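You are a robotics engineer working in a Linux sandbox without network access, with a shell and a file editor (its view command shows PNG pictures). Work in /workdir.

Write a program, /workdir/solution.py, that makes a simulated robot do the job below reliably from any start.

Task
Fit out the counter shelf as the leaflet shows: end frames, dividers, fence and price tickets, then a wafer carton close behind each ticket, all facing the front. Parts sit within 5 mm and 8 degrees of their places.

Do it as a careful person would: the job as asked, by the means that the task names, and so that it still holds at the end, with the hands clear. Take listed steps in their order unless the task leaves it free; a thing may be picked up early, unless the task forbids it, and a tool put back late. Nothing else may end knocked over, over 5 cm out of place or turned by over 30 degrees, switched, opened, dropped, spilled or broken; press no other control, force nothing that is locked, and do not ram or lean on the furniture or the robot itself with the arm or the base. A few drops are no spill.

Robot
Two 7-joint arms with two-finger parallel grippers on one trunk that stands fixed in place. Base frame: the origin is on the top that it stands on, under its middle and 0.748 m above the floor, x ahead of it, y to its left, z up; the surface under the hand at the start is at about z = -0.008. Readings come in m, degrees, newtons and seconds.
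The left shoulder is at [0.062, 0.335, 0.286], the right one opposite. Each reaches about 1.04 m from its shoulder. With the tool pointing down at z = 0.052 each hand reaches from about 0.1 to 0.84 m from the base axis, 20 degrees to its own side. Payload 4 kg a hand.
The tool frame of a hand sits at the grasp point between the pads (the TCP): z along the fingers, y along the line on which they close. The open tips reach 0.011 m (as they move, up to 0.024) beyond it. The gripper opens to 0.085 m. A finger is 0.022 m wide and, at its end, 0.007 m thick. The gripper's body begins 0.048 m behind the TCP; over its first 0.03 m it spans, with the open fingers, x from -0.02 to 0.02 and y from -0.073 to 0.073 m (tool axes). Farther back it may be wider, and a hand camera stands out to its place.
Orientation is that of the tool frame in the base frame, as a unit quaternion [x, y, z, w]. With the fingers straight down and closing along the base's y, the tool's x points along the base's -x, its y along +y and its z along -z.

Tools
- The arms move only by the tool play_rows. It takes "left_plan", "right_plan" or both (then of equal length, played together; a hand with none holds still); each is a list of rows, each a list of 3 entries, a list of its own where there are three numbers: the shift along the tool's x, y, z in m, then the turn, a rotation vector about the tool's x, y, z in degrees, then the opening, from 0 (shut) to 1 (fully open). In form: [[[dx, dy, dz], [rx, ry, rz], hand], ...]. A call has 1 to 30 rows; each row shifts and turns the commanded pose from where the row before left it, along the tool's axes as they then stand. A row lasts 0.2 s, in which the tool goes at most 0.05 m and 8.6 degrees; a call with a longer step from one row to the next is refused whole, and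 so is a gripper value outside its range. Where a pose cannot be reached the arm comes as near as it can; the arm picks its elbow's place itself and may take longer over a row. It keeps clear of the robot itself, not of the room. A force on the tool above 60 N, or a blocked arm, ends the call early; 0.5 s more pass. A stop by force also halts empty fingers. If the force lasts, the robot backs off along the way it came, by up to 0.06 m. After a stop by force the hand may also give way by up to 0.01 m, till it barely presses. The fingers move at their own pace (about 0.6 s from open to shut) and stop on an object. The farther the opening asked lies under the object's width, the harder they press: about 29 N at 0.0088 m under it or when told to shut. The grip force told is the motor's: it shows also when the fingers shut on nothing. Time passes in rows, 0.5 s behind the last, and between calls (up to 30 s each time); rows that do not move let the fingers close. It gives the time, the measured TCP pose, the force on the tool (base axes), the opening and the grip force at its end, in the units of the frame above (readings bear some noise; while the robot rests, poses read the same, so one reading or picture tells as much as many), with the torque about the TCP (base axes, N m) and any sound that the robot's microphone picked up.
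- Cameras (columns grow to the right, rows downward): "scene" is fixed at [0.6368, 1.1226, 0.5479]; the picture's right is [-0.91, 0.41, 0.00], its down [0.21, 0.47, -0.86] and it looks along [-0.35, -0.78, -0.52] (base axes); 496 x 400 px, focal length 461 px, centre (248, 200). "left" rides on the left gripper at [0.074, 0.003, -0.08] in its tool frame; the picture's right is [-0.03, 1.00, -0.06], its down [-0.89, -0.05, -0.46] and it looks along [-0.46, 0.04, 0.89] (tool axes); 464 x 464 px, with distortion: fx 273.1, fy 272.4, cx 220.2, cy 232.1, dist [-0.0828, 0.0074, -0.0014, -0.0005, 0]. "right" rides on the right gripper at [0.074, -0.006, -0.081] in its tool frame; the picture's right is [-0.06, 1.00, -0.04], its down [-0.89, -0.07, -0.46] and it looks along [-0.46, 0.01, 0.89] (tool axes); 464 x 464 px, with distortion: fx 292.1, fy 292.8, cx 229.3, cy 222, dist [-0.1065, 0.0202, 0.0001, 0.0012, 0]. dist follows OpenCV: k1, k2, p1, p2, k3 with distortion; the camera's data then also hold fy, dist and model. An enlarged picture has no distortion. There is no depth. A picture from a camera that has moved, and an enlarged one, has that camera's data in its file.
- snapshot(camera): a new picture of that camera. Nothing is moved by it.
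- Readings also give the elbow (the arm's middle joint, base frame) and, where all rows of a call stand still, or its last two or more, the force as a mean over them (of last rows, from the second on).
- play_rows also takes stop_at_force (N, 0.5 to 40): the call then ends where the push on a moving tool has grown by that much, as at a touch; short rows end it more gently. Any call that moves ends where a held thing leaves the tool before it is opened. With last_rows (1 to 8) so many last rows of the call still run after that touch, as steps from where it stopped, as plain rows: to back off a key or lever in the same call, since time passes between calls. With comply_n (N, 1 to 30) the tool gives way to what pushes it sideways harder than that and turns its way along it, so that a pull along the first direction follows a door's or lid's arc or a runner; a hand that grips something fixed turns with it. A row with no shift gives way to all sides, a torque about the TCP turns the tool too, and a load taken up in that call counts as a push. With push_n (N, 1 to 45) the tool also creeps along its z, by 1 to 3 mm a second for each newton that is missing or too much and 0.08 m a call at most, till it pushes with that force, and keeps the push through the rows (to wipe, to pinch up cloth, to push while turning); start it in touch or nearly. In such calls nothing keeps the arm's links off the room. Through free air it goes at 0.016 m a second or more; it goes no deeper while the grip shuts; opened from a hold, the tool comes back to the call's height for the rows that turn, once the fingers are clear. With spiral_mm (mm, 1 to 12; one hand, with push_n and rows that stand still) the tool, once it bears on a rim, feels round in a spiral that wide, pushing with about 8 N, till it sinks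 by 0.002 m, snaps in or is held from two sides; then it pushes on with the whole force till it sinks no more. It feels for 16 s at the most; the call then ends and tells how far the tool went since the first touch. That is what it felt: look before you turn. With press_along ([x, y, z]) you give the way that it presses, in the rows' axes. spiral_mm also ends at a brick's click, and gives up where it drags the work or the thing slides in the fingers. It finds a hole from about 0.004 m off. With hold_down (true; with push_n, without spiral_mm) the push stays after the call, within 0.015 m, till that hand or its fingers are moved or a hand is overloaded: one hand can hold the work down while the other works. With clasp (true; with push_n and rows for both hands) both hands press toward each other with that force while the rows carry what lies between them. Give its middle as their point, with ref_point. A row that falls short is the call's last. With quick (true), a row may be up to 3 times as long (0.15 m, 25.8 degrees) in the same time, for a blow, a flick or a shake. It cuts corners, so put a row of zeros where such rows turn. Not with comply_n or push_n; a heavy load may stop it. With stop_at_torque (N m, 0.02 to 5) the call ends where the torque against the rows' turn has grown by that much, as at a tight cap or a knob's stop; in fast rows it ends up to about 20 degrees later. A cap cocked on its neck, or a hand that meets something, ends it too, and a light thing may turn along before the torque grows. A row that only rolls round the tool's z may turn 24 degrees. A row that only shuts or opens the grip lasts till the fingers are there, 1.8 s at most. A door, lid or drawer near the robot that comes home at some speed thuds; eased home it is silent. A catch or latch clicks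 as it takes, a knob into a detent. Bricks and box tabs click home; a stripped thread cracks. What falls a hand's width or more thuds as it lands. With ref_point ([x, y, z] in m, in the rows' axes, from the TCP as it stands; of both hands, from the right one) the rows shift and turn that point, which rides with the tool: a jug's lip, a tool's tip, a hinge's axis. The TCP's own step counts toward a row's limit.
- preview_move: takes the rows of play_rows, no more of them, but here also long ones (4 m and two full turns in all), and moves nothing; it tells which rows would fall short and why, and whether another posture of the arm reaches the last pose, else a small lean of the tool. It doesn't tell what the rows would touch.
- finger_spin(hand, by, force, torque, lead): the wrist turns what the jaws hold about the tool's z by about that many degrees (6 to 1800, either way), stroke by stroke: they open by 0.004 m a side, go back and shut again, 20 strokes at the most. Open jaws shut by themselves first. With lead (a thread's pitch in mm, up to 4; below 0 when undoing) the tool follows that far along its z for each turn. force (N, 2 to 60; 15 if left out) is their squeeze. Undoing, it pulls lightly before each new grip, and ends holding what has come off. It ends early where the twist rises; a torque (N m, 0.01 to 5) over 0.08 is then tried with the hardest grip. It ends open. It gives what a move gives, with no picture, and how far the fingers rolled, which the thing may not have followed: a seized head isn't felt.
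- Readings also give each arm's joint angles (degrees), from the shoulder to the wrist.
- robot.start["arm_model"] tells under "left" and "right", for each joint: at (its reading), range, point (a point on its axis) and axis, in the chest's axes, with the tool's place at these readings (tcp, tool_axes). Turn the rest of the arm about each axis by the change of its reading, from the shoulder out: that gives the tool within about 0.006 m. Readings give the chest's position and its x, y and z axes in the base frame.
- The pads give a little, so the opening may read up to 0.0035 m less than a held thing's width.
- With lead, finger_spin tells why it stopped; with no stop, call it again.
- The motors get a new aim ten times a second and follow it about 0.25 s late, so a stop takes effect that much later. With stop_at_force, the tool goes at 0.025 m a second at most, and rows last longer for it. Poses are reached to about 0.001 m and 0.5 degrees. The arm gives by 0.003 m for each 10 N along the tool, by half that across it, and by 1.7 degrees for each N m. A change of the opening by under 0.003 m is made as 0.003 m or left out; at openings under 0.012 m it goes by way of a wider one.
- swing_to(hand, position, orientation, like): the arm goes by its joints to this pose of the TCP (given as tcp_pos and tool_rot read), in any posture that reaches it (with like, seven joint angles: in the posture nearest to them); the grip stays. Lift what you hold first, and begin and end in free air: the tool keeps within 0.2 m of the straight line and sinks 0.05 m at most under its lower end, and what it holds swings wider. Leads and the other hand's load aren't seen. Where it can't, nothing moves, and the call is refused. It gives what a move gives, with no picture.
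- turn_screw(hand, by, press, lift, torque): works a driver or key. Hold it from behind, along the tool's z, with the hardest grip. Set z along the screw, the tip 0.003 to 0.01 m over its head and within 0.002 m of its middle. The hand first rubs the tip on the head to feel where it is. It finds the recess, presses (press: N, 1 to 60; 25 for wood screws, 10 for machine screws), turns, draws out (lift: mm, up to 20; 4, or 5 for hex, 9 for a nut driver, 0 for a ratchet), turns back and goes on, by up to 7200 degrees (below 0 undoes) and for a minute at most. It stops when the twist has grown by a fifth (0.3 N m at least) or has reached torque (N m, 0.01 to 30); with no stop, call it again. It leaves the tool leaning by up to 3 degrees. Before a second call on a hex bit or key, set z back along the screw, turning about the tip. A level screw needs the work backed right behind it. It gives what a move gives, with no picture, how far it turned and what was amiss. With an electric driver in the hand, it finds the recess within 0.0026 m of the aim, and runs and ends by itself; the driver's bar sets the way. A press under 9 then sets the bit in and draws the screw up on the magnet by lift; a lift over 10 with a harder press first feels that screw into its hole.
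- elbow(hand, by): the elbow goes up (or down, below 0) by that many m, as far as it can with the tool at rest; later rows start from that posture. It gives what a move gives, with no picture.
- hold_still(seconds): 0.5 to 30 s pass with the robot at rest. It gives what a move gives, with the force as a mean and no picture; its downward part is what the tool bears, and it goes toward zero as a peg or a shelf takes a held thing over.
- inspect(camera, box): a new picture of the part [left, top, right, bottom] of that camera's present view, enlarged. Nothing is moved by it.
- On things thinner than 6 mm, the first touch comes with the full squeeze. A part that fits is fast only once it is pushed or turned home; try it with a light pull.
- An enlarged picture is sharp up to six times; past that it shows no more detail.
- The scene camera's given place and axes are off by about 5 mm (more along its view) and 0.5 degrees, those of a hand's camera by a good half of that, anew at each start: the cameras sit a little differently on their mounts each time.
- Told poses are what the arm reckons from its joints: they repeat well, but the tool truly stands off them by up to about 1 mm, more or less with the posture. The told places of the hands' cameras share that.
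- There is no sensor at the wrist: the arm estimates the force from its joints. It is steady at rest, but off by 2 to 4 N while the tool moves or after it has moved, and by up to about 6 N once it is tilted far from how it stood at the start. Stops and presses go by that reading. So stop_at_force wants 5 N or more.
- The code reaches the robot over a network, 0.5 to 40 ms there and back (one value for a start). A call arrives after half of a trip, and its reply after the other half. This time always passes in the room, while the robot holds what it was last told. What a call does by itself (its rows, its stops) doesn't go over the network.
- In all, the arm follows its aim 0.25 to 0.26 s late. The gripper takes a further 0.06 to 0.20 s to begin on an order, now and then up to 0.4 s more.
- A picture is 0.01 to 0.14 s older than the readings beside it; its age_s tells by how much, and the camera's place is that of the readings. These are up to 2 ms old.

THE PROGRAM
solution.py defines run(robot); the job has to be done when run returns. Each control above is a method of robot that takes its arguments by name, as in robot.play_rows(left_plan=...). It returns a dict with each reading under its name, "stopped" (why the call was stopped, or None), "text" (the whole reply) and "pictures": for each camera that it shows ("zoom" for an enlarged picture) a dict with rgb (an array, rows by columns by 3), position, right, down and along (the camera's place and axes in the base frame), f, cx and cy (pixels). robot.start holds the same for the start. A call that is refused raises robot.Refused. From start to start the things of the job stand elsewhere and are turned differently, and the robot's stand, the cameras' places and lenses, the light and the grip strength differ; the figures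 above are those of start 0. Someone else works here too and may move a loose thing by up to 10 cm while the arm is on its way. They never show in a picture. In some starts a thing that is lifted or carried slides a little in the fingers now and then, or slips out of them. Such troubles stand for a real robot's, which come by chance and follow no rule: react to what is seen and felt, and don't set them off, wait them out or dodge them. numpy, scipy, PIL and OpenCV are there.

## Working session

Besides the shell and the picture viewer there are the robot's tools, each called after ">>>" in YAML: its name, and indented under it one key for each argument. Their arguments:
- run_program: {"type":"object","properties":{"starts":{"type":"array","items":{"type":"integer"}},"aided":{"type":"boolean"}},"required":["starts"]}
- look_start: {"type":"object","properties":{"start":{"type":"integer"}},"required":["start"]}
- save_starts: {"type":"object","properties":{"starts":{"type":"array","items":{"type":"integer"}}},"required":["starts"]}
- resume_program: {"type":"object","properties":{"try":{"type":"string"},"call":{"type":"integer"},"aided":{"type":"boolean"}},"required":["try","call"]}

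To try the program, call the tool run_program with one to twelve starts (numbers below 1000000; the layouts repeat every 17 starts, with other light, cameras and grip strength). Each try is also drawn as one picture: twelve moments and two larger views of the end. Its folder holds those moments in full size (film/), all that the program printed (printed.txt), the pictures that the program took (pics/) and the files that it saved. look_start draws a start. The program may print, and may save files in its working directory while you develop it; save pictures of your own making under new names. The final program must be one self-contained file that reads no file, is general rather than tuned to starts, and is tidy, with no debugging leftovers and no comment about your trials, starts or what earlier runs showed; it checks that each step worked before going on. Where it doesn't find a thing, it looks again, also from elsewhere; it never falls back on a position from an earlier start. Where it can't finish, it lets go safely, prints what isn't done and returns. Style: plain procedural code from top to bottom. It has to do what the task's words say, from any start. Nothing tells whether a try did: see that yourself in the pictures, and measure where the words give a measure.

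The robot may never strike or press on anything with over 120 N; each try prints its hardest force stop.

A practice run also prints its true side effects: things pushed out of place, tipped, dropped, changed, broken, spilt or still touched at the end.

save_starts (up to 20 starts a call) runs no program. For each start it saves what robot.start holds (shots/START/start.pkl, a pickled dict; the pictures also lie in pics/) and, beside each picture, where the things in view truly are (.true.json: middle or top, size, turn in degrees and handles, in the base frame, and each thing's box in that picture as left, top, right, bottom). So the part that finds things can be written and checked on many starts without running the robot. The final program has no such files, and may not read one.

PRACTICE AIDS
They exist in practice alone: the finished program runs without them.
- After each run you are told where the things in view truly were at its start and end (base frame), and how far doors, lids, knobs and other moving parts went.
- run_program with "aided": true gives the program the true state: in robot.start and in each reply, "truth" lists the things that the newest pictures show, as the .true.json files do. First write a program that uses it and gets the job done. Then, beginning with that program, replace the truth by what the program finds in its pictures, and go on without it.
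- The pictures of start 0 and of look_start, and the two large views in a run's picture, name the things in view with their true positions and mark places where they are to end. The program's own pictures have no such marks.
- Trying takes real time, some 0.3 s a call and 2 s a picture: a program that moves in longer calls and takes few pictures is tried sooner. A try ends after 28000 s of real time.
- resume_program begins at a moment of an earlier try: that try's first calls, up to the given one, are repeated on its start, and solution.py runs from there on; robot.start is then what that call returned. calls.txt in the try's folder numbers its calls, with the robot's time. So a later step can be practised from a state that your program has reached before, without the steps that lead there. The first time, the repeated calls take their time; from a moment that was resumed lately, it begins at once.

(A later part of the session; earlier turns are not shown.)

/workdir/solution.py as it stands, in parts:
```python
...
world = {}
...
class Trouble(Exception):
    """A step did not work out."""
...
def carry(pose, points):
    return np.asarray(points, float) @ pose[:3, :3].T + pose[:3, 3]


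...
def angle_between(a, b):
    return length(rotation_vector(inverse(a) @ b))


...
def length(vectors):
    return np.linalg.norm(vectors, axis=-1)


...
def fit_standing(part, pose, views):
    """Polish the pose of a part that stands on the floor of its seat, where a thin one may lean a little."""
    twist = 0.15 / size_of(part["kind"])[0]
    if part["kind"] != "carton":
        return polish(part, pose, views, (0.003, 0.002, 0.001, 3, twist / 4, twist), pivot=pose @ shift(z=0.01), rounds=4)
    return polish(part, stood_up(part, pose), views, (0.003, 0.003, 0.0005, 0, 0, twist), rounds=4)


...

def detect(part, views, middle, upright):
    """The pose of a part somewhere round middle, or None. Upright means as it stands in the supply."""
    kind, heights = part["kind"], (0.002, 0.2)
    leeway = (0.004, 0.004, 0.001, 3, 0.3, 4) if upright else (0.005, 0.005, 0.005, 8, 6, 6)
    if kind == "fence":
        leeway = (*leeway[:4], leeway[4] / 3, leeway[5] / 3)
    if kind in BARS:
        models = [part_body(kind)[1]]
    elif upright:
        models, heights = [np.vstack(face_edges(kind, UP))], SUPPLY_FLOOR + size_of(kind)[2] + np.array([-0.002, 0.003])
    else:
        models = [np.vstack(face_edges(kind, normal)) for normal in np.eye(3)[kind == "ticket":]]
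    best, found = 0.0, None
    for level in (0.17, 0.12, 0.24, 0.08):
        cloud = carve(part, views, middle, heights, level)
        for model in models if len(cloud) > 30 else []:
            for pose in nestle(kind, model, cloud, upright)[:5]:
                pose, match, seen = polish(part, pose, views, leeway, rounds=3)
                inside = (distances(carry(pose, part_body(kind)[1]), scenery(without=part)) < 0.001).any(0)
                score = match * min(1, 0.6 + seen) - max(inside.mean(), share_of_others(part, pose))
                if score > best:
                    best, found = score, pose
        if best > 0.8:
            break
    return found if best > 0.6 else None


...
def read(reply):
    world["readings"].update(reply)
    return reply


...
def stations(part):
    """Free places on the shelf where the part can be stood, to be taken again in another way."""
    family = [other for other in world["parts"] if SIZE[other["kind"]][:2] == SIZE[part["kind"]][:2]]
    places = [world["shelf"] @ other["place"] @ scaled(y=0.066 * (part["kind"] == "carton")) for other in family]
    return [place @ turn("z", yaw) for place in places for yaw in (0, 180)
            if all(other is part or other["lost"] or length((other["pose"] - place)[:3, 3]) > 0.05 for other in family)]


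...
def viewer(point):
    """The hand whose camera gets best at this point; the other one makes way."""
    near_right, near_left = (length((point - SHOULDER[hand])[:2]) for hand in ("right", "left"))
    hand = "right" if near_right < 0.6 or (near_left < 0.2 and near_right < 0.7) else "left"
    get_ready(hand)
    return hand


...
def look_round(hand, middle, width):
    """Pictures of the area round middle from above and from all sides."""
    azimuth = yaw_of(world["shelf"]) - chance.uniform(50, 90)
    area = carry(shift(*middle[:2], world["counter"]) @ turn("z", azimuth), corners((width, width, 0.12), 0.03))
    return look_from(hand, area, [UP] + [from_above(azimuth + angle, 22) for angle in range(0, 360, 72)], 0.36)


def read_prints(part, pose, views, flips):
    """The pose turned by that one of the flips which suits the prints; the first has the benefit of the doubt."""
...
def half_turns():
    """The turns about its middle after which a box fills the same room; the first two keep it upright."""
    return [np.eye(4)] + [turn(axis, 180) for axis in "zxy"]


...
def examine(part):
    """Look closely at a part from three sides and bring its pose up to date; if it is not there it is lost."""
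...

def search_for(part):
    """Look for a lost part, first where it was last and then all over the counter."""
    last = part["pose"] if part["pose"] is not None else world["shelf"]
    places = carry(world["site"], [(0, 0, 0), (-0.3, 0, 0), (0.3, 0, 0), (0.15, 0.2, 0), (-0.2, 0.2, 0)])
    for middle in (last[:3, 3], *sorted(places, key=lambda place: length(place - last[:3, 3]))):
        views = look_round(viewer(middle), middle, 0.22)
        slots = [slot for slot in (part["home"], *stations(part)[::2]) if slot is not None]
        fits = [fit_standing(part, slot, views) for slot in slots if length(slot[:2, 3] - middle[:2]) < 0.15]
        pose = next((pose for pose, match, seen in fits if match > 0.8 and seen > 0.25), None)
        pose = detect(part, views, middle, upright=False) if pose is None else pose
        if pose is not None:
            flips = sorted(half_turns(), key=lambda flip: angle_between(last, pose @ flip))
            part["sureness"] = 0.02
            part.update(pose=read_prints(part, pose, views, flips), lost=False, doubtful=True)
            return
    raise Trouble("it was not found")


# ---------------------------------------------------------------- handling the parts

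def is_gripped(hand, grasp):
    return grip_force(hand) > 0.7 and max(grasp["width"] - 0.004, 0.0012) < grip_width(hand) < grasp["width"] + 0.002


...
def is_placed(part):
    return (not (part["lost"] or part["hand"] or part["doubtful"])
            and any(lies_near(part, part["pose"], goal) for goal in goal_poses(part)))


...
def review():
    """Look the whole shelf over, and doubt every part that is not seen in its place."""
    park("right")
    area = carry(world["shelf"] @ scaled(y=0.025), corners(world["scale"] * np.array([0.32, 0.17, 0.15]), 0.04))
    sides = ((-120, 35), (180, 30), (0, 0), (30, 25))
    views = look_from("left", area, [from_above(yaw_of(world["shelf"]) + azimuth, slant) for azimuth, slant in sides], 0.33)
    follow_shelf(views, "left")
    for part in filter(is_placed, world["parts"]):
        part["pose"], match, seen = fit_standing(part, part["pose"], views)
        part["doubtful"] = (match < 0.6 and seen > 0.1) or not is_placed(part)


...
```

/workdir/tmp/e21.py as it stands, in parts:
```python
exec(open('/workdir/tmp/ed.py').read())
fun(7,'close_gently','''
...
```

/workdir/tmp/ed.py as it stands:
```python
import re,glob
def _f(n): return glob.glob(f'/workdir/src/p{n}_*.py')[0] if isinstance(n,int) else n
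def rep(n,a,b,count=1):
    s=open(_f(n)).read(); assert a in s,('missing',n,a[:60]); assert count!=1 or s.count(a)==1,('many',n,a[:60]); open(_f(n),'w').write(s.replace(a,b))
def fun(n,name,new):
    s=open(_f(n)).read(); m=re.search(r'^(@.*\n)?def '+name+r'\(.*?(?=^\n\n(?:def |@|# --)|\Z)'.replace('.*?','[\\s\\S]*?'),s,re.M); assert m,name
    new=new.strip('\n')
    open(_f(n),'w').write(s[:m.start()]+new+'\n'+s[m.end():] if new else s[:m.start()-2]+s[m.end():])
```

```bash
cd /workdir; cat > tmp/e22.py <<'E'
exec(open('/workdir/tmp/ed.py').read())
rep(3,'''def detect(part, views, middle, upright):
''','''def detect(part, views, middle, upright, least_score=0.6):
''')
rep(3,'return found if best > 0.6 else None','return found if best > least_score else None')
fun(6,'search_for','''
def search_for(part):
    """Look for a lost part all over the counter; first where it was last, where a faint likeness is examined too."""
    known = part["pose"]
    last = world["shelf"] if known is None else known
    places = carry(world["site"], [(0, 0, 0), (-0.3, 0, 0), (0.3, 0, 0), (0.15, 0.2, 0), (-0.2, 0.2, 0)])
    places = sorted(places, key=lambda place: length(place - last[:3, 3]))
    for middle, least_score in [(last[:3, 3], 0.45)] + [(place, 0.6) for place in places]:
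        views = look_round(viewer(middle), middle, 0.22)
        slots = [slot for slot in (part["home"], *stations(part)[::2]) if slot is not None]
        fits = [fit_standing(part, slot, views) for slot in slots if length(slot[:2, 3] - middle[:2]) < 0.15]
        pose = next((pose for pose, match, seen in fits if match > 0.8 and seen > 0.25), None)
        pose = detect(part, views, middle, upright=False, least_score=least_score) if pose is None else pose
        if pose is not None:
            flips = sorted(half_turns(), key=lambda flip: angle_between(last, pose @ flip))
            part["sureness"] = 0.02
            part.update(pose=read_prints(part, pose, views, flips), lost=False, doubtful=True)
            examine(part)
            if not part["lost"]:
                return
            part["pose"] = known
    raise Trouble("it was not found")
''')
rep(7,'(match < 0.6 and seen > 0.1) or not is_placed(part)','(match < 0.45 and seen > 0.1) or not is_placed(part)')
E
python3 tmp/e22.py; cat src/p[0-9]_*.py > solution.py; python3 -m pyflakes solution.py 2>/dev/null; cat tmp/f3.py | head -30; grep -h "fit fs:set_down" runs/03*/log.txt | awk '{for(i=1;i<=NF;i++) if($i=="m") print $(i+1),$0}' | sort -n | cut -c1-140 | head -20
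```

```text
__name__='x'; exec(open('/workdir/tmp/fake.py').read())
def install(p):
    OUT.clear(); SEEN.clear()
    try:
        for k in range(6):
            if not is_placed(p): (pass_on if p['hand'] else take)(p)
    except Trouble as e:
        OUT.append('!!'+str(e)); p.update(hand=None,pose=goal_poses(p)[0])
    line.append(p['kind'][0]+':'+' '.join(OUT)+('*%d'%len(p['failures']) if p['failures'] else ''))
gauge_camera=lambda h:world.update(counter=world['shelf'][2,3])
for i in map(int,sys.argv[1:]):
    t0=time.time(); SH=setup(i); SC=world['scale']; search_shelf=lambda:(SH,SC); line=[]; fit_out()
    print(i,' | '.join(line).replace('(0,0)','').replace('(0)',''),round(world['readings']['time']),round(time.time()-t0),flush=True)
0.24 [2379.2 v353]    fit fs:set_down  m 0.24 s 0.87 [ 1.2  0.8 -0.2] [ 0.  -0.  -3.4] TRUE [10.8  1.5  8.2] yaw 4 tilt 20/0
0.32 [2392.8 v308]    fit fs:set_down  m 0.32 s 0.93 [-4.9  3.5  0.2] [-0.  0.  2.] TRUE [-9.  -2.  29.8] yaw 4 tilt 18/0
0.63 [2030.4 v260]    fit fs:set_down  m 0.63 s 0.64 [-0.5 -1.8  0.6] [-3.1  0.1  0. ] TRUE [0.5 1.3 0.2] yaw 0 tilt 0/3
0.65 [2434.7 v369]    fit fs:set_down  m 0.65 s 0.81 [-1. -1. -1.] [ 0.3 -0.   0.7] TRUE [ 0.5 -0.1  1.1] yaw 0 tilt 4/0
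0.66 [1567.7 v182]    fit fs:set_down  m 0.66 s 0.55 [ 1.1 -0.8 -0.3] [-0.2 -0.2 -0.5] TRUE [-2.   1.  -0.2] yaw 0 tilt 0/0
0.68 [1989.2 v281]    fit fs:set_down  m 0.68 s 0.82 [ 0.   0.1 -1.1] [-0.   0.2  0.3] TRUE [-0.3 -0.6  2.3] yaw 179 tilt 0/0
0.70 [770.0 v147]    fit fs:set_down  m 0.70 s 0.61 [-0.5 -3.2  0.2] [-0.1 -0.1 -0.1] 
0.72 [959.5 v146]    fit fs:set_down  m 0.72 s 0.60 [ 0.6 -0.2  0.1] [-1.6  0.  -0.5] TRUE [-1.2 -0.2  0.2] yaw 0 tilt 0/2
0.74 [1832.3 v220]    fit fs:set_down  m 0.74 s 0.49 [0.8 0.5 0.4] [-0.2 -0.  -0.1] TRUE [-1.3  0.3  0.6] yaw 0 tilt 0/0
0.75 [775.2 v147]    fit fs:set_down  m 0.75 s 0.67 [-0.2  2.6  0.6] [-1.7 -0.  -0.1] 
0.76 [964.4 v141]    fit fs:set_down  m 0.76 s 0.95 [ 1.  -2.2  0.5] [-0.  -0.   0.1] TRUE [ 0.2 -0.6  1.6] yaw 0 tilt 0/0
0.77 [724.7 v118]    fit fs:set_down  m 0.77 s 0.74 [ 1.5  0.3 -0.7] [-0.  -0.   0.5] TRUE [0.4 0.5 1.9] yaw 0 tilt 0/0
0.78 [1653.5 v243]    fit fs:set_down  m 0.78 s 0.76 [-0.2 -0.1 -1.2] [ 1.1 -0.2 -0.1] TRUE [ 0.2 -0.4  1.5] yaw 179 tilt 0/1
0.79 [723.2 v134]    fit fs:set_down  m 0.79 s 0.85 [-0.1  0.3  0.2] [ 2.8 -0.4 -0.1] TRUE [ 1.  -1.5  0.3] yaw 0 tilt 1/3
0.80 [1467.9 v206]    fit fs:set_down  m 0.80 s 0.78 [-0.2 -0.7  0.2] [-0.4  0.2 -0.3] TRUE [ 0.9 -0.2  0. ] yaw 0 tilt 0/0
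0.81 [950.4 v191]    fit fs:set_down  m 0.81 s 0.73 [ 0.7 -0.4 -0.2] [ 0. -0.  0.] 
0.82 [1186.7 v181]    fit fs:set_down  m 0.82 s 0.72 [0.2 1.5 2.2] [-0.1 -0.2  0.3] TRUE [-0.8 -0.8 -1.3] yaw 0 tilt 0/0
0.82 [209.1 v43]    fit fs:set_down  m 0.82 s 0.95 [-1.   0.5 -0.4] [-0.3 -0.1  0.1] TRUE [1.7 0.8 2. ] yaw 0 tilt 2/0
0.82 [746.9 v148]    fit fs:set_down  m 0.82 s 0.75 [ 0.2 -0.5 -0.5] [ 0.2 -0.2  0.3] 
0.83 [1624.7 v191]    fit fs:set_down  m 0.83 s 0.85 [ 0.1 -0.3 -0.8] [ 1.2 -0.2 -0.3] TRUE [-1.6 -0.   0.3] yaw 0 tilt 0/1
```

```bash
cd /workdir; (timeout 500 python3 tmp/f3.py 0 & timeout 500 python3 tmp/f3.py 5; wait) | cut -c1-600; rm -rf /tmp/src_bak10; cp -r src /tmp/src_bak10; cat > src/x16.py <<'E'

_LIMIT=4000
E
cat src/p[0-9]_*.py src/dev.py src/x16.py > solution.py; df -h /workdir | tail -1
```

```text
5 e:L>-156 | e:L>156 | d:L>-78 | d:L(-10)>0 | d:L>78 | c:WR>117 | c:WL>-117 | t:R>117 | t:R(-20)>39 | t:L>-117 | t:L(10)>-39 | f:L>0 | c:L>-117 | c:L>-39 | c:L>39 | c:L>117 725 106
0 e:L>-156 | e:L>156 | d:L>-78 | d:L>0 | d:L>78 | c:WR>117 | c:WR>39 | t:R>117 | t:R(10)>39 | t:L(-10)>-117 | t:L(10)>-39 | f:L>0 | c:L>-117 | c:L>-39 | c:L>39 | c:R>117 698 121
/dev/vda        252G   24G   58G  30% /
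```

>>> run_program:
  starts: [3024,3025,3026,3027,3028,3029,3030,3031,3032,3033,3034,3035]

```text
start 3024: the program ran to its end; ended at 1100 s after 801 calls; force stops 0; side effects: none; picture: runs/036_start3024/film.png
truly, at the start (base frame, m): counter shelf middle [0.314, 0.343, 0.074], turned -133.0 degrees; wire fence middle [0.61, 0.575, 0.03], turned -54.0 degrees; tall end frame middle [0.602, 0.416, 0.052], turned -144.0 degrees; tall end frame middle [0.567, 0.464, 0.052], turned -144.0 degrees; low wire divider middle [0.529, 0.515, 0.032], turned -144.0 degrees; low wire divider middle [0.493, 0.564, 0.032], turned -144.0 degrees; low wire divider middle [0.457, 0.613, 0.032], turned -144.0 degrees; red price ticket middle [0.011, 0.153, 0.026], turned 50.0 degrees; raspberry wafer carton middle [0.206, 0.109, 0.064], turned 50.0 degrees; yellow price ticket middle [0.046, 0.124, 0.026], turned 50.0 degrees; honey wafer carton middle [0.155, 0.152, 0.064], turned 50.0 degrees; green price ticket middle [0.105, 0.194, 0.026], turned -130.0 degrees; pandan wafer carton middle [0.148, 0.039, 0.064], turned 50.0 degrees; purple price ticket middle [0.07, 0.223, 0.026], turned -130.0 degrees; taro wafer carton middle [0.097, 0.081, 0.064], turned 50.0 degrees; counter shelf leaflet middle [0.551, 0.045, 0.129], turned -138.0 degrees
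truly, at the end (base frame, m): counter shelf middle [0.314, 0.343, 0.074], turned -133.0 degrees; wire fence middle [0.272, 0.382, 0.056], turned -133.0 degrees; tall end frame middle [0.218, 0.212, 0.078], turned 137.0 degrees; tall end frame middle [0.437, 0.449, 0.078], turned 137.0 degrees; low wire divider middle [0.381, 0.389, 0.058], turned 137.0 degrees; low wire divider middle [0.327, 0.33, 0.058], turned 137.0 degrees; low wire divider middle [0.273, 0.271, 0.058], turned 137.0 degrees; red price ticket middle [0.331, 0.489, 0.03], turned -133.0 degrees; raspberry wafer carton middle [0.371, 0.451, 0.09], turned -133.0 degrees; yellow price ticket middle [0.277, 0.431, 0.03], turned -133.0 degrees; honey wafer carton middle [0.319, 0.392, 0.09], turned -132.0 degrees; green price ticket middle [0.223, 0.374, 0.03], turned -133.0 degrees; pandan wafer carton middle [0.266, 0.335, 0.09], turned -133.0 degrees; purple price ticket middle [0.169, 0.315, 0.03], turned -133.0 degrees; taro wafer carton middle [0.21, 0.277, 0.09], turned -133.0 degrees; counter shelf leaflet middle [0.551, 0.045, 0.129], turned -138.0 degrees
The shelf is fitted out.

start 3025: the program ran to its end; ended at 1185 s after 835 calls; force stops 0; side effects: none; picture: runs/036_start3025/film.png
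truly, at the start (base frame, m): counter shelf middle [0.296, 0.336, 0.077], turned -136.0 degrees; wire fence middle [0.596, 0.578, 0.033], turned -39.0 degrees; tall end frame middle [0.63, 0.421, 0.055], turned -129.0 degrees; tall end frame middle [0.582, 0.46, 0.055], turned -129.0 degrees; low wire divider middle [0.532, 0.501, 0.034], turned -129.0 degrees; low wire divider middle [0.484, 0.539, 0.034], turned -129.0 degrees; low wire divider middle [0.437, 0.578, 0.034], turned -129.0 degrees; red price ticket middle [0.061, 0.211, 0.028], turned 48.0 degrees; raspberry wafer carton middle [0.084, 0.068, 0.066], turned 49.0 degrees; yellow price ticket middle [0.096, 0.181, 0.028], turned -132.0 degrees; honey wafer carton middle [0.145, 0.137, 0.066], turned 47.0 degrees; green price ticket middle [0.001, 0.143, 0.028], turned 48.0 degrees; pandan wafer carton middle [0.134, 0.024, 0.066], turned -132.0 degrees; purple price ticket middle [0.035, 0.112, 0.028], turned -132.0 degrees; taro wafer carton middle [0.195, 0.093, 0.066], turned 48.0 degrees; counter shelf leaflet middle [0.583, 0.092, 0.131], turned -132.0 degrees
truly, at the end (base frame, m): counter shelf middle [0.296, 0.336, 0.077], turned -136.0 degrees; wire fence middle [0.257, 0.377, 0.059], turned -136.0 degrees; tall end frame middle [0.423, 0.434, 0.081], turned 134.0 degrees; tall end frame middle [0.193, 0.209, 0.081], turned 134.0 degrees; low wire divider middle [0.253, 0.268, 0.061], turned 134.0 degrees; low wire divider middle [0.367, 0.38, 0.061], turned 134.0 degrees; low wire divider middle [0.309, 0.323, 0.061], turned 135.0 degrees; red price ticket middle [0.321, 0.482, 0.032], turned -136.0 degrees; raspberry wafer carton middle [0.359, 0.441, 0.093], turned -136.0 degrees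; yellow price ticket middle [0.263, 0.426, 0.032], turned -136.0 degrees; honey wafer carton middle [0.304, 0.384, 0.093], turned -136.0 degrees; green price ticket middle [0.206, 0.371, 0.032], turned -136.0 degrees; pandan wafer carton middle [0.247, 0.33, 0.093], turned -135.0 degrees; purple price ticket middle [0.149, 0.314, 0.032], turned -136.0 degrees; taro wafer carton middle [0.19, 0.275, 0.093], turned -135.0 degrees; counter shelf leaflet middle [0.583, 0.092, 0.131], turned -132.0 degrees
The shelf is fitted out.

start 3026: the program ran to its end; ended at 1355 s after 948 calls; force stops 0; side effects: none; picture: runs/036_start3026/film.png
truly, at the start (base frame, m): counter shelf middle [0.319, 0.304, 0.066], turned -134.0 degrees; wire fence middle [0.542, 0.602, 0.024], turned -40.0 degrees; tall end frame middle [0.57, 0.453, 0.045], turned -130.0 degrees; tall end frame middle [0.526, 0.49, 0.045], turned -130.0 degrees; low wire divider middle [0.48, 0.53, 0.026], turned -130.0 degrees; low wire divider middle [0.435, 0.568, 0.026], turned -130.0 degrees; low wire divider middle [0.391, 0.605, 0.026], turned -130.0 degrees; raspberry wafer carton middle [0.073, 0.087, 0.056], turned 48.0 degrees; honey wafer carton middle [0.119, 0.045, 0.056], turned 48.0 degrees; pandan wafer carton middle [0.178, 0.109, 0.056], turned -132.0 degrees; taro wafer carton middle [0.131, 0.151, 0.056], turned -133.0 degrees; counter shelf leaflet middle [0.561, 0.068, 0.125], turned -147.0 degrees; drilled block middle [0.496, 0.548, 0.001], turned -130.0 degrees; delivery insert middle [0.091, 0.129, 0.002], turned -132.0 degrees
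truly, at the end (base frame, m): counter shelf middle [0.319, 0.304, 0.066], turned -134.0 degrees; wire fence middle [0.279, 0.343, 0.05], turned -134.0 degrees; tall end frame middle [0.435, 0.398, 0.07], turned 136.0 degrees; tall end frame middle [0.224, 0.183, 0.07], turned 136.0 degrees; low wire divider middle [0.331, 0.292, 0.051], turned 136.0 degrees; low wire divider middle [0.384, 0.346, 0.051], turned 135.0 degrees; low wire divider middle [0.278, 0.238, 0.051], turned 135.0 degrees; red price ticket middle [0.339, 0.443, 0.024], turned -135.0 degrees; raspberry wafer carton middle [0.378, 0.405, 0.081], turned -135.0 degrees; yellow price ticket middle [0.286, 0.39, 0.024], turned -135.0 degrees; honey wafer carton middle [0.324, 0.351, 0.081], turned -134.0 degrees; green price ticket middle [0.233, 0.335, 0.024], turned -134.0 degrees; pandan wafer carton middle [0.273, 0.299, 0.081], turned -135.0 degrees; purple price ticket middle [0.18, 0.281, 0.024], turned -135.0 degrees; taro wafer carton middle [0.218, 0.245, 0.081], turned -135.0 degrees; counter shelf leaflet middle [0.561, 0.068, 0.125], turned -147.0 degrees
The green ticket: the right hand did not arrive (stopped in row 26 (right hand): the held thing left the tool; the commanded pose is now the measured one).
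The green ticket slipped out of the fingers.
The shelf is fitted out.

start 3027: the program ran to its end; ended at 1219 s after 863 calls; force stops 0; side effects: none; picture: runs/036_start3027/film.png
truly, at the start (base frame, m): counter shelf middle [0.35, 0.327, 0.082], turned -131.0 degrees; wire fence middle [0.589, 0.628, 0.035], turned -36.0 degrees; tall end frame middle [0.632, 0.466, 0.058], turned -126.0 degrees; tall end frame middle [0.58, 0.504, 0.058], turned -126.0 degrees; low wire divider middle [0.526, 0.544, 0.037], turned -126.0 degrees; low wire divider middle [0.474, 0.582, 0.037], turned -126.0 degrees; low wire divider middle [0.423, 0.62, 0.037], turned -126.0 degrees; red price ticket middle [0.085, 0.228, 0.031], turned 50.0 degrees; raspberry wafer carton middle [0.165, 0.034, 0.071], turned -130.0 degrees; yellow price ticket middle [0.059, 0.124, 0.031], turned 50.0 degrees; honey wafer carton middle [0.112, 0.079, 0.071], turned -130.0 degrees; green price ticket middle [0.121, 0.197, 0.031], turned 50.0 degrees; pandan wafer carton middle [0.174, 0.152, 0.071], turned 50.0 degrees; taro wafer carton middle [0.227, 0.107, 0.071], turned 50.0 degrees; counter shelf leaflet middle [0.561, 0.061, 0.132], turned -139.0 degrees; drilled block middle [0.542, 0.565, 0.009], turned -126.0 degrees
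truly, at the end (base frame, m): counter shelf middle [0.35, 0.327, 0.082], turned -131.0 degrees; wire fence middle [0.305, 0.366, 0.063], turned 49.0 degrees; tall end frame middle [0.474, 0.439, 0.086], turned 138.0 degrees; tall end frame middle [0.254, 0.189, 0.086], turned 139.0 degrees; low wire divider middle [0.364, 0.314, 0.065], turned 139.0 degrees; low wire divider middle [0.309, 0.251, 0.065], turned 139.0 degrees; low wire divider middle [0.419, 0.375, 0.065], turned -41.0 degrees; red price ticket middle [0.364, 0.482, 0.035], turned -131.0 degrees; raspberry wafer carton middle [0.41, 0.441, 0.098], turned -131.0 degrees; yellow price ticket middle [0.308, 0.418, 0.035], turned -132.0 degrees; honey wafer carton middle [0.353, 0.378, 0.098], turned -131.0 degrees; green price ticket middle [0.253, 0.355, 0.035], turned -132.0 degrees; pandan wafer carton middle [0.298, 0.316, 0.098], turned -132.0 degrees; purple price ticket middle [0.198, 0.293, 0.035], turned -131.0 degrees; taro wafer carton middle [0.244, 0.253, 0.098], turned -132.0 degrees; counter shelf leaflet middle [0.561, 0.061, 0.132], turned -139.0 degrees
The end frame: the left hand was stopped (stopped in row 2 (left hand): the held thing left the tool; the commanded pose is now the measured one).
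The end frame slipped out of the fingers.
The green carton: it does not come along.
The shelf is fitted out.

start 3028: the program ran to its end; ended at 1058 s after 725 calls; force stops 0; side effects: none; picture: runs/036_start3028/film.png
truly, at the start (base frame, m): counter shelf middle [0.389, 0.354, 0.069], turned -136.0 degrees; wire fence middle [0.575, 0.656, 0.028], turned -29.0 degrees; tall end frame middle [0.63, 0.518, 0.048], turned -119.0 degrees; tall end frame middle [0.581, 0.545, 0.048], turned -119.0 degrees; low wire divider middle [0.528, 0.574, 0.03], turned -119.0 degrees; low wire divider middle [0.479, 0.602, 0.03], turned -119.0 degrees; low wire divider middle [0.429, 0.629, 0.03], turned -119.0 degrees; red price ticket middle [0.077, 0.147, 0.024], turned -132.0 degrees; raspberry wafer carton middle [0.122, 0.105, 0.059], turned -132.0 degrees; yellow price ticket middle [0.134, 0.209, 0.024], turned 48.0 degrees; honey wafer carton middle [0.167, 0.064, 0.059], turned 48.0 degrees; green price ticket middle [0.102, 0.238, 0.024], turned 48.0 degrees; pandan wafer carton middle [0.225, 0.127, 0.059], turned -132.0 degrees; taro wafer carton middle [0.179, 0.168, 0.059], turned 48.0 degrees; drilled block middle [0.541, 0.595, 0.005], turned -119.0 degrees; counter shelf leaflet middle [0.581, 0.077, 0.129], turned -118.0 degrees
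truly, at the end (base frame, m): counter shelf middle [0.389, 0.354, 0.069], turned -136.0 degrees; wire fence middle [0.353, 0.392, 0.053], turned 44.0 degrees; tall end frame middle [0.505, 0.445, 0.073], turned 134.0 degrees; tall end frame middle [0.298, 0.24, 0.073], turned 134.0 degrees; low wire divider middle [0.454, 0.394, 0.054], turned 134.0 degrees; low wire divider middle [0.401, 0.341, 0.054], turned 134.0 degrees; low wire divider middle [0.348, 0.291, 0.054], turned 134.0 degrees; red price ticket middle [0.412, 0.49, 0.028], turned -136.0 degrees; raspberry wafer carton middle [0.449, 0.453, 0.084], turned -136.0 degrees; yellow price ticket middle [0.36, 0.438, 0.028], turned -136.0 degrees; honey wafer carton middle [0.395, 0.4, 0.084], turned -136.0 degrees; green price ticket middle [0.306, 0.387, 0.028], turned -135.0 degrees; pandan wafer carton middle [0.343, 0.348, 0.084], turned -135.0 degrees; purple price ticket middle [0.253, 0.335, 0.028], turned -135.0 degrees; taro wafer carton middle [0.291, 0.296, 0.084], turned -135.0 degrees; counter shelf leaflet middle [0.581, 0.077, 0.129], turned -118.0 degrees
The shelf is fitted out.

start 3029: the program ran to its end; ended at 1064 s after 780 calls; force stops 0; side effects: none; picture: runs/036_start3029/film.png
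truly, at the start (base frame, m): counter shelf middle [0.342, 0.341, 0.07], turned -122.0 degrees; wire fence middle [0.581, 0.63, 0.026], turned -25.0 degrees; tall end frame middle [0.651, 0.489, 0.048], turned -115.0 degrees; tall end frame middle [0.596, 0.514, 0.048], turned -115.0 degrees; low wire divider middle [0.538, 0.54, 0.028], turned -115.0 degrees; low wire divider middle [0.483, 0.565, 0.028], turned -115.0 degrees; low wire divider middle [0.429, 0.591, 0.028], turned -115.0 degrees; raspberry wafer carton middle [0.167, 0.046, 0.059], turned 47.0 degrees; yellow price ticket middle [0.132, 0.201, 0.022], turned 47.0 degrees; honey wafer carton middle [0.228, 0.113, 0.059], turned 47.0 degrees; green price ticket middle [0.071, 0.135, 0.022], turned -133.0 degrees; pandan wafer carton middle [0.18, 0.157, 0.059], turned -133.0 degrees; purple price ticket middle [0.099, 0.232, 0.022], turned -133.0 degrees; taro wafer carton middle [0.119, 0.091, 0.059], turned 47.0 degrees; counter shelf leaflet middle [0.61, 0.113, 0.125], turned -119.0 degrees; drilled block middle [0.55, 0.563, 0.002], turned -115.0 degrees
truly, at the end (base frame, m): counter shelf middle [0.342, 0.341, 0.07], turned -122.0 degrees; wire fence middle [0.295, 0.37, 0.052], turned 58.0 degrees; tall end frame middle [0.274, 0.197, 0.074], turned 148.0 degrees; tall end frame middle [0.442, 0.465, 0.074], turned 148.0 degrees; low wire divider middle [0.4, 0.398, 0.054], turned 148.0 degrees; low wire divider middle [0.358, 0.331, 0.054], turned 148.0 degrees; low wire divider middle [0.317, 0.264, 0.054], turned 148.0 degrees; red price ticket middle [0.332, 0.486, 0.026], turned -122.0 degrees; raspberry wafer carton middle [0.38, 0.456, 0.085], turned -121.0 degrees; yellow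 price ticket middle [0.291, 0.42, 0.026], turned -122.0 degrees; honey wafer carton middle [0.338, 0.388, 0.085], turned -122.0 degrees; green price ticket middle [0.249, 0.354, 0.026], turned -122.0 degrees; pandan wafer carton middle [0.295, 0.323, 0.085], turned -122.0 degrees; purple price ticket middle [0.206, 0.286, 0.026], turned -122.0 degrees; taro wafer carton middle [0.256, 0.257, 0.085], turned -122.0 degrees
The shelf is fitted out.

start 3030: the program ran to its end; ended at 1175 s after 826 calls; force stops 0; side effects: none; picture: runs/036_start3030/film.png
truly, at the start (base frame, m): counter shelf middle [0.397, 0.38, 0.072], turned -153.0 degrees; wire fence middle [0.661, 0.638, 0.029], turned -62.0 degrees; tall end frame middle [0.632, 0.485, 0.05], turned -152.0 degrees; tall end frame middle [0.604, 0.537, 0.05], turned -152.0 degrees; low wire divider middle [0.574, 0.592, 0.03], turned -152.0 degrees; low wire divider middle [0.546, 0.645, 0.03], turned -152.0 degrees; low wire divider middle [0.518, 0.697, 0.03], turned -152.0 degrees; red price ticket middle [0.072, 0.228, 0.024], turned 42.0 degrees; raspberry wafer carton middle [0.144, 0.147, 0.061], turned 42.0 degrees; yellow price ticket middle [0.102, 0.195, 0.024], turned 42.0 degrees; honey wafer carton middle [0.254, 0.158, 0.061], turned 42.0 degrees; green price ticket middle [0.139, 0.287, 0.024], turned 42.0 degrees; pandan wafer carton middle [0.187, 0.099, 0.061], turned 42.0 degrees; purple price ticket middle [0.168, 0.254, 0.024], turned 42.0 degrees; taro wafer carton middle [0.211, 0.206, 0.061], turned 40.0 degrees; counter shelf leaflet middle [0.592, 0.097, 0.128], turned -133.0 degrees
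truly, at the end (base frame, m): counter shelf middle [0.397, 0.38, 0.072], turned -153.0 degrees; wire fence middle [0.372, 0.43, 0.054], turned -153.0 degrees; tall end frame middle [0.543, 0.434, 0.075], turned -63.0 degrees; tall end frame middle [0.264, 0.293, 0.075], turned 117.0 degrees; low wire divider middle [0.473, 0.399, 0.056], turned -63.0 degrees; low wire divider middle [0.404, 0.364, 0.056], turned 117.0 degrees; low wire divider middle [0.337, 0.33, 0.056], turned 117.0 degrees; red price ticket middle [0.462, 0.508, 0.028], turned -153.0 degrees; raspberry wafer carton middle [0.487, 0.458, 0.087], turned -153.0 degrees; yellow price ticket middle [0.394, 0.474, 0.028], turned -153.0 degrees; honey wafer carton middle [0.419, 0.424, 0.087], turned -153.0 degrees; green price ticket middle [0.325, 0.438, 0.028], turned -153.0 degrees; pandan wafer carton middle [0.349, 0.389, 0.087], turned -154.0 degrees; purple price ticket middle [0.255, 0.403, 0.028], turned -153.0 degrees; taro wafer carton middle [0.282, 0.354, 0.087], turned -154.0 degrees
The shelf is fitted out.

start 3031: the program ran to its end; ended at 1179 s after 819 calls; force stops 0; side effects: none; picture: runs/036_start3031/film.png
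truly, at the start (base frame, m): counter shelf middle [0.372, 0.354, 0.076], turned -131.0 degrees; wire fence middle [0.601, 0.67, 0.03], turned -30.0 degrees; tall end frame middle [0.661, 0.514, 0.053], turned -120.0 degrees; tall end frame middle [0.605, 0.546, 0.053], turned -120.0 degrees; low wire divider middle [0.547, 0.58, 0.032], turned -120.0 degrees; low wire divider middle [0.492, 0.612, 0.032], turned -120.0 degrees; low wire divider middle [0.436, 0.644, 0.032], turned -120.0 degrees; red price ticket middle [0.076, 0.159, 0.025], turned 48.0 degrees; raspberry wafer carton middle [0.243, 0.139, 0.065], turned 48.0 degrees; yellow price ticket middle [0.04, 0.19, 0.025], turned -131.0 degrees; honey wafer carton middle [0.18, 0.067, 0.065], turned 49.0 degrees; green price ticket middle [0.139, 0.231, 0.025], turned -131.0 degrees; pandan wafer carton middle [0.191, 0.185, 0.065], turned 49.0 degrees; purple price ticket middle [0.103, 0.262, 0.025], turned -131.0 degrees; taro wafer carton middle [0.128, 0.113, 0.065], turned 49.0 degrees; drilled block middle [0.561, 0.602, 0.004], turned -120.0 degrees
truly, at the end (base frame, m): counter shelf middle [0.372, 0.354, 0.076], turned -131.0 degrees; wire fence middle [0.328, 0.394, 0.058], turned 48.0 degrees; tall end frame middle [0.498, 0.468, 0.081], turned 139.0 degrees; tall end frame middle [0.275, 0.215, 0.081], turned 139.0 degrees; low wire divider middle [0.387, 0.342, 0.059], turned -41.0 degrees; low wire divider middle [0.443, 0.404, 0.059], turned -41.0 degrees; low wire divider middle [0.332, 0.279, 0.059], turned 139.0 degrees; red price ticket middle [0.387, 0.508, 0.029], turned -131.0 degrees; raspberry wafer carton middle [0.433, 0.468, 0.093], turned -131.0 degrees; yellow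 price ticket middle [0.331, 0.447, 0.029], turned -131.0 degrees; honey wafer carton middle [0.377, 0.407, 0.093], turned -131.0 degrees; green price ticket middle [0.276, 0.384, 0.029], turned -131.0 degrees; pandan wafer carton middle [0.323, 0.344, 0.093], turned -131.0 degrees; purple price ticket middle [0.221, 0.321, 0.029], turned -131.0 degrees; taro wafer carton middle [0.269, 0.282, 0.093], turned -131.0 degrees
The green carton: it does not come along.
The shelf is fitted out.

start 3032: the program ran to its end; ended at 1071 s after 752 calls; force stops 0; side effects: none; picture: runs/036_start3032/film.png
truly, at the start (base frame, m): counter shelf middle [0.359, 0.369, 0.072], turned -136.0 degrees; wire fence middle [0.639, 0.643, 0.027], turned -43.0 degrees; tall end frame middle [0.661, 0.481, 0.049], turned -133.0 degrees; tall end frame middle [0.616, 0.524, 0.049], turned -133.0 degrees; low wire divider middle [0.568, 0.569, 0.028], turned -133.0 degrees; low wire divider middle [0.523, 0.611, 0.028], turned -133.0 degrees; low wire divider middle [0.477, 0.653, 0.028], turned -133.0 degrees; red price ticket middle [0.049, 0.201, 0.022], turned 46.0 degrees; raspberry wafer carton middle [0.13, 0.122, 0.061], turned 45.0 degrees; yellow price ticket middle [0.147, 0.236, 0.022], turned 46.0 degrees; honey wafer carton middle [0.243, 0.142, 0.061], turned -134.0 degrees; green price ticket middle [0.113, 0.268, 0.022], turned 46.0 degrees; pandan wafer carton middle [0.179, 0.075, 0.061], turned 46.0 degrees; purple price ticket middle [0.082, 0.169, 0.022], turned 46.0 degrees; taro wafer carton middle [0.195, 0.189, 0.061], turned 46.0 degrees; counter shelf leaflet middle [0.645, 0.141, 0.125], turned -132.0 degrees
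truly, at the end (base frame, m): counter shelf middle [0.359, 0.369, 0.072], turned -136.0 degrees; wire fence middle [0.32, 0.41, 0.053], turned 44.0 degrees; tall end frame middle [0.256, 0.243, 0.076], turned 134.0 degrees; tall end frame middle [0.486, 0.466, 0.076], turned 134.0 degrees; low wire divider middle [0.373, 0.356, 0.055], turned 134.0 degrees; low wire divider middle [0.43, 0.411, 0.055], turned 134.0 degrees; low wire divider middle [0.315, 0.3, 0.055], turned 134.0 degrees; red price ticket middle [0.384, 0.517, 0.026], turned -136.0 degrees; raspberry wafer carton middle [0.425, 0.475, 0.088], turned -136.0 degrees; yellow price ticket middle [0.326, 0.461, 0.026], turned -136.0 degrees; honey wafer carton middle [0.365, 0.421, 0.088], turned -136.0 degrees; green price ticket middle [0.268, 0.404, 0.026], turned -136.0 degrees; pandan wafer carton middle [0.308, 0.363, 0.088], turned -136.0 degrees; purple price ticket middle [0.211, 0.349, 0.026], turned -136.0 degrees; taro wafer carton middle [0.25, 0.308, 0.088], turned -136.0 degrees
The shelf is fitted out.

start 3033: the program ran to its end; ended at 1110 s after 740 calls; force stops 0; side effects: none; picture: runs/036_start3033/film.png
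truly, at the start (base frame, m): counter shelf middle [0.383, 0.273, 0.071], turned -133.0 degrees; wire fence middle [0.631, 0.541, 0.028], turned -34.0 degrees; tall end frame middle [0.677, 0.392, 0.05], turned -124.0 degrees; tall end frame middle [0.627, 0.425, 0.05], turned -124.0 degrees; low wire divider middle [0.575, 0.46, 0.03], turned -124.0 degrees; low wire divider middle [0.526, 0.493, 0.03], turned -124.0 degrees; low wire divider middle [0.477, 0.527, 0.03], turned -124.0 degrees; red price ticket middle [0.067, 0.23, 0.024], turned 43.0 degrees; raspberry wafer carton middle [0.076, 0.089, 0.061], turned 43.0 degrees; yellow price ticket middle [0.032, 0.136, 0.024], turned 43.0 degrees; honey wafer carton middle [0.141, 0.15, 0.061], turned 43.0 degrees; green price ticket middle [0.002, 0.169, 0.024], turned 43.0 degrees; pandan wafer carton middle [0.12, 0.042, 0.061], turned 43.0 degrees; purple price ticket middle [0.097, 0.197, 0.024], turned 43.0 degrees; taro wafer carton middle [0.185, 0.103, 0.061], turned -135.0 degrees; counter shelf leaflet middle [0.567, 0.005, 0.128], turned -156.0 degrees
truly, at the end (base frame, m): counter shelf middle [0.383, 0.273, 0.071], turned -133.0 degrees; wire fence middle [0.343, 0.31, 0.054], turned 47.0 degrees; tall end frame middle [0.501, 0.372, 0.075], turned 137.0 degrees; tall end frame middle [0.292, 0.151, 0.075], turned 137.0 degrees; low wire divider middle [0.45, 0.318, 0.055], turned 137.0 degrees; low wire divider middle [0.396, 0.261, 0.055], turned 137.0 degrees; low wire divider middle [0.344, 0.206, 0.055], turned 137.0 degrees; red price ticket middle [0.4, 0.416, 0.028], turned -133.0 degrees; raspberry wafer carton middle [0.442, 0.376, 0.087], turned -134.0 degrees; yellow price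 ticket middle [0.347, 0.36, 0.028], turned -133.0 degrees; honey wafer carton middle [0.387, 0.322, 0.087], turned -133.0 degrees; green price ticket middle [0.293, 0.303, 0.028], turned -133.0 degrees; pandan wafer carton middle [0.336, 0.265, 0.087], turned -133.0 degrees; purple price ticket middle [0.241, 0.247, 0.028], turned -134.0 degrees; taro wafer carton middle [0.281, 0.209, 0.087], turned -133.0 degrees; counter shelf leaflet middle [0.567, 0.005, 0.128], turned -156.0 degrees
The shelf is fitted out.

start 3034: the program ran to its end; ended at 1577 s after 1122 calls; force stops 0; side effects: none; picture: runs/036_start3034/film.png
truly, at the start (base frame, m): counter shelf middle [0.366, 0.354, 0.071], turned -138.0 degrees; wire fence middle [0.672, 0.557, 0.028], turned -53.0 degrees; tall end frame middle [0.666, 0.401, 0.049], turned -143.0 degrees; tall end frame middle [0.63, 0.448, 0.049], turned -143.0 degrees; low wire divider middle [0.593, 0.496, 0.029], turned -143.0 degrees; low wire divider middle [0.558, 0.542, 0.029], turned -143.0 degrees; low wire divider middle [0.522, 0.59, 0.029], turned -143.0 degrees; red price ticket middle [0.162, 0.231, 0.023], turned 41.0 degrees; raspberry wafer carton middle [0.138, 0.125, 0.06], turned 41.0 degrees; yellow price ticket middle [0.133, 0.265, 0.023], turned 41.0 degrees; honey wafer carton middle [0.18, 0.077, 0.06], turned -139.0 degrees; green price ticket middle [0.095, 0.173, 0.023], turned 41.0 degrees; pandan wafer carton middle [0.204, 0.183, 0.06], turned -139.0 degrees; purple price ticket middle [0.066, 0.206, 0.023], turned 41.0 degrees; taro wafer carton middle [0.246, 0.135, 0.06], turned 41.0 degrees; drilled block middle [0.612, 0.512, 0.004], turned -143.0 degrees
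truly, at the end (base frame, m): counter shelf middle [0.366, 0.354, 0.071], turned -138.0 degrees; wire fence middle [0.33, 0.394, 0.054], turned -138.0 degrees; tall end frame middle [0.262, 0.236, 0.075], turned 132.0 degrees; tall end frame middle [0.493, 0.444, 0.075], turned 132.0 degrees; low wire divider middle [0.378, 0.341, 0.055], turned 132.0 degrees; low wire divider middle [0.434, 0.391, 0.055], turned 132.0 degrees; low wire divider middle [0.32, 0.288, 0.055], turned 132.0 degrees; red price ticket middle [0.395, 0.494, 0.027], turned -138.0 degrees; raspberry wafer carton middle [0.432, 0.454, 0.086], turned -138.0 degrees; yellow price ticket middle [0.338, 0.442, 0.027], turned -138.0 degrees; honey wafer carton middle [0.376, 0.402, 0.086], turned -139.0 degrees; green price ticket middle [0.281, 0.391, 0.027], turned -138.0 degrees; pandan wafer carton middle [0.317, 0.35, 0.086], turned -139.0 degrees; purple price ticket middle [0.223, 0.339, 0.027], turned -138.0 degrees; taro wafer carton middle [0.26, 0.301, 0.086], turned -137.0 degrees
The green carton: it does not go in.
The shelf is fitted out.

start 3035: the program ran to its end; ended at 1112 s after 783 calls; force stops 0; side effects: none; picture: runs/036_start3035/film.png
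truly, at the start (base frame, m): counter shelf middle [0.368, 0.366, 0.07], turned -142.0 degrees; wire fence middle [0.635, 0.636, 0.028], turned -43.0 degrees; tall end frame middle [0.658, 0.483, 0.049], turned -133.0 degrees; tall end frame middle [0.615, 0.523, 0.049], turned -133.0 degrees; low wire divider middle [0.569, 0.565, 0.029], turned -133.0 degrees; low wire divider middle [0.526, 0.605, 0.029], turned -133.0 degrees; low wire divider middle [0.482, 0.645, 0.029], turned -133.0 degrees; red price ticket middle [0.118, 0.268, 0.023], turned 46.0 degrees; raspberry wafer carton middle [0.179, 0.084, 0.06], turned 46.0 degrees; yellow price ticket middle [0.088, 0.174, 0.023], turned -134.0 degrees; honey wafer carton middle [0.241, 0.147, 0.06], turned 46.0 degrees; green price ticket middle [0.15, 0.237, 0.023], turned 46.0 degrees; pandan wafer carton middle [0.133, 0.129, 0.06], turned 46.0 degrees; purple price ticket middle [0.056, 0.205, 0.023], turned 46.0 degrees; taro wafer carton middle [0.195, 0.192, 0.06], turned 46.0 degrees; drilled block middle [0.586, 0.583, 0.004], turned -133.0 degrees
truly, at the end (base frame, m): counter shelf middle [0.368, 0.366, 0.07], turned -142.0 degrees; wire fence middle [0.334, 0.409, 0.053], turned 38.0 degrees; tall end frame middle [0.498, 0.444, 0.074], turned 128.0 degrees; tall end frame middle [0.261, 0.26, 0.074], turned 128.0 degrees; low wire divider middle [0.44, 0.398, 0.055], turned 128.0 degrees; low wire divider middle [0.319, 0.305, 0.055], turned 128.0 degrees; low wire divider middle [0.378, 0.351, 0.055], turned 128.0 degrees; red price ticket middle [0.407, 0.503, 0.027], turned -142.0 degrees; raspberry wafer carton middle [0.442, 0.459, 0.085], turned -142.0 degrees; yellow price ticket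 middle [0.347, 0.456, 0.027], turned -142.0 degrees; honey wafer carton middle [0.381, 0.413, 0.085], turned -142.0 degrees; green price ticket middle [0.287, 0.409, 0.027], turned -142.0 degrees; pandan wafer carton middle [0.321, 0.365, 0.085], turned -142.0 degrees; purple price ticket middle [0.226, 0.362, 0.027], turned -142.0 degrees; taro wafer carton middle [0.26, 0.318, 0.085], turned -142.0 degrees; counter shelf leaflet middle [0.576, 0.083, 0.127], turned -142.0 degrees
The yellow carton: it does not come along.
The shelf is fitted out.
```

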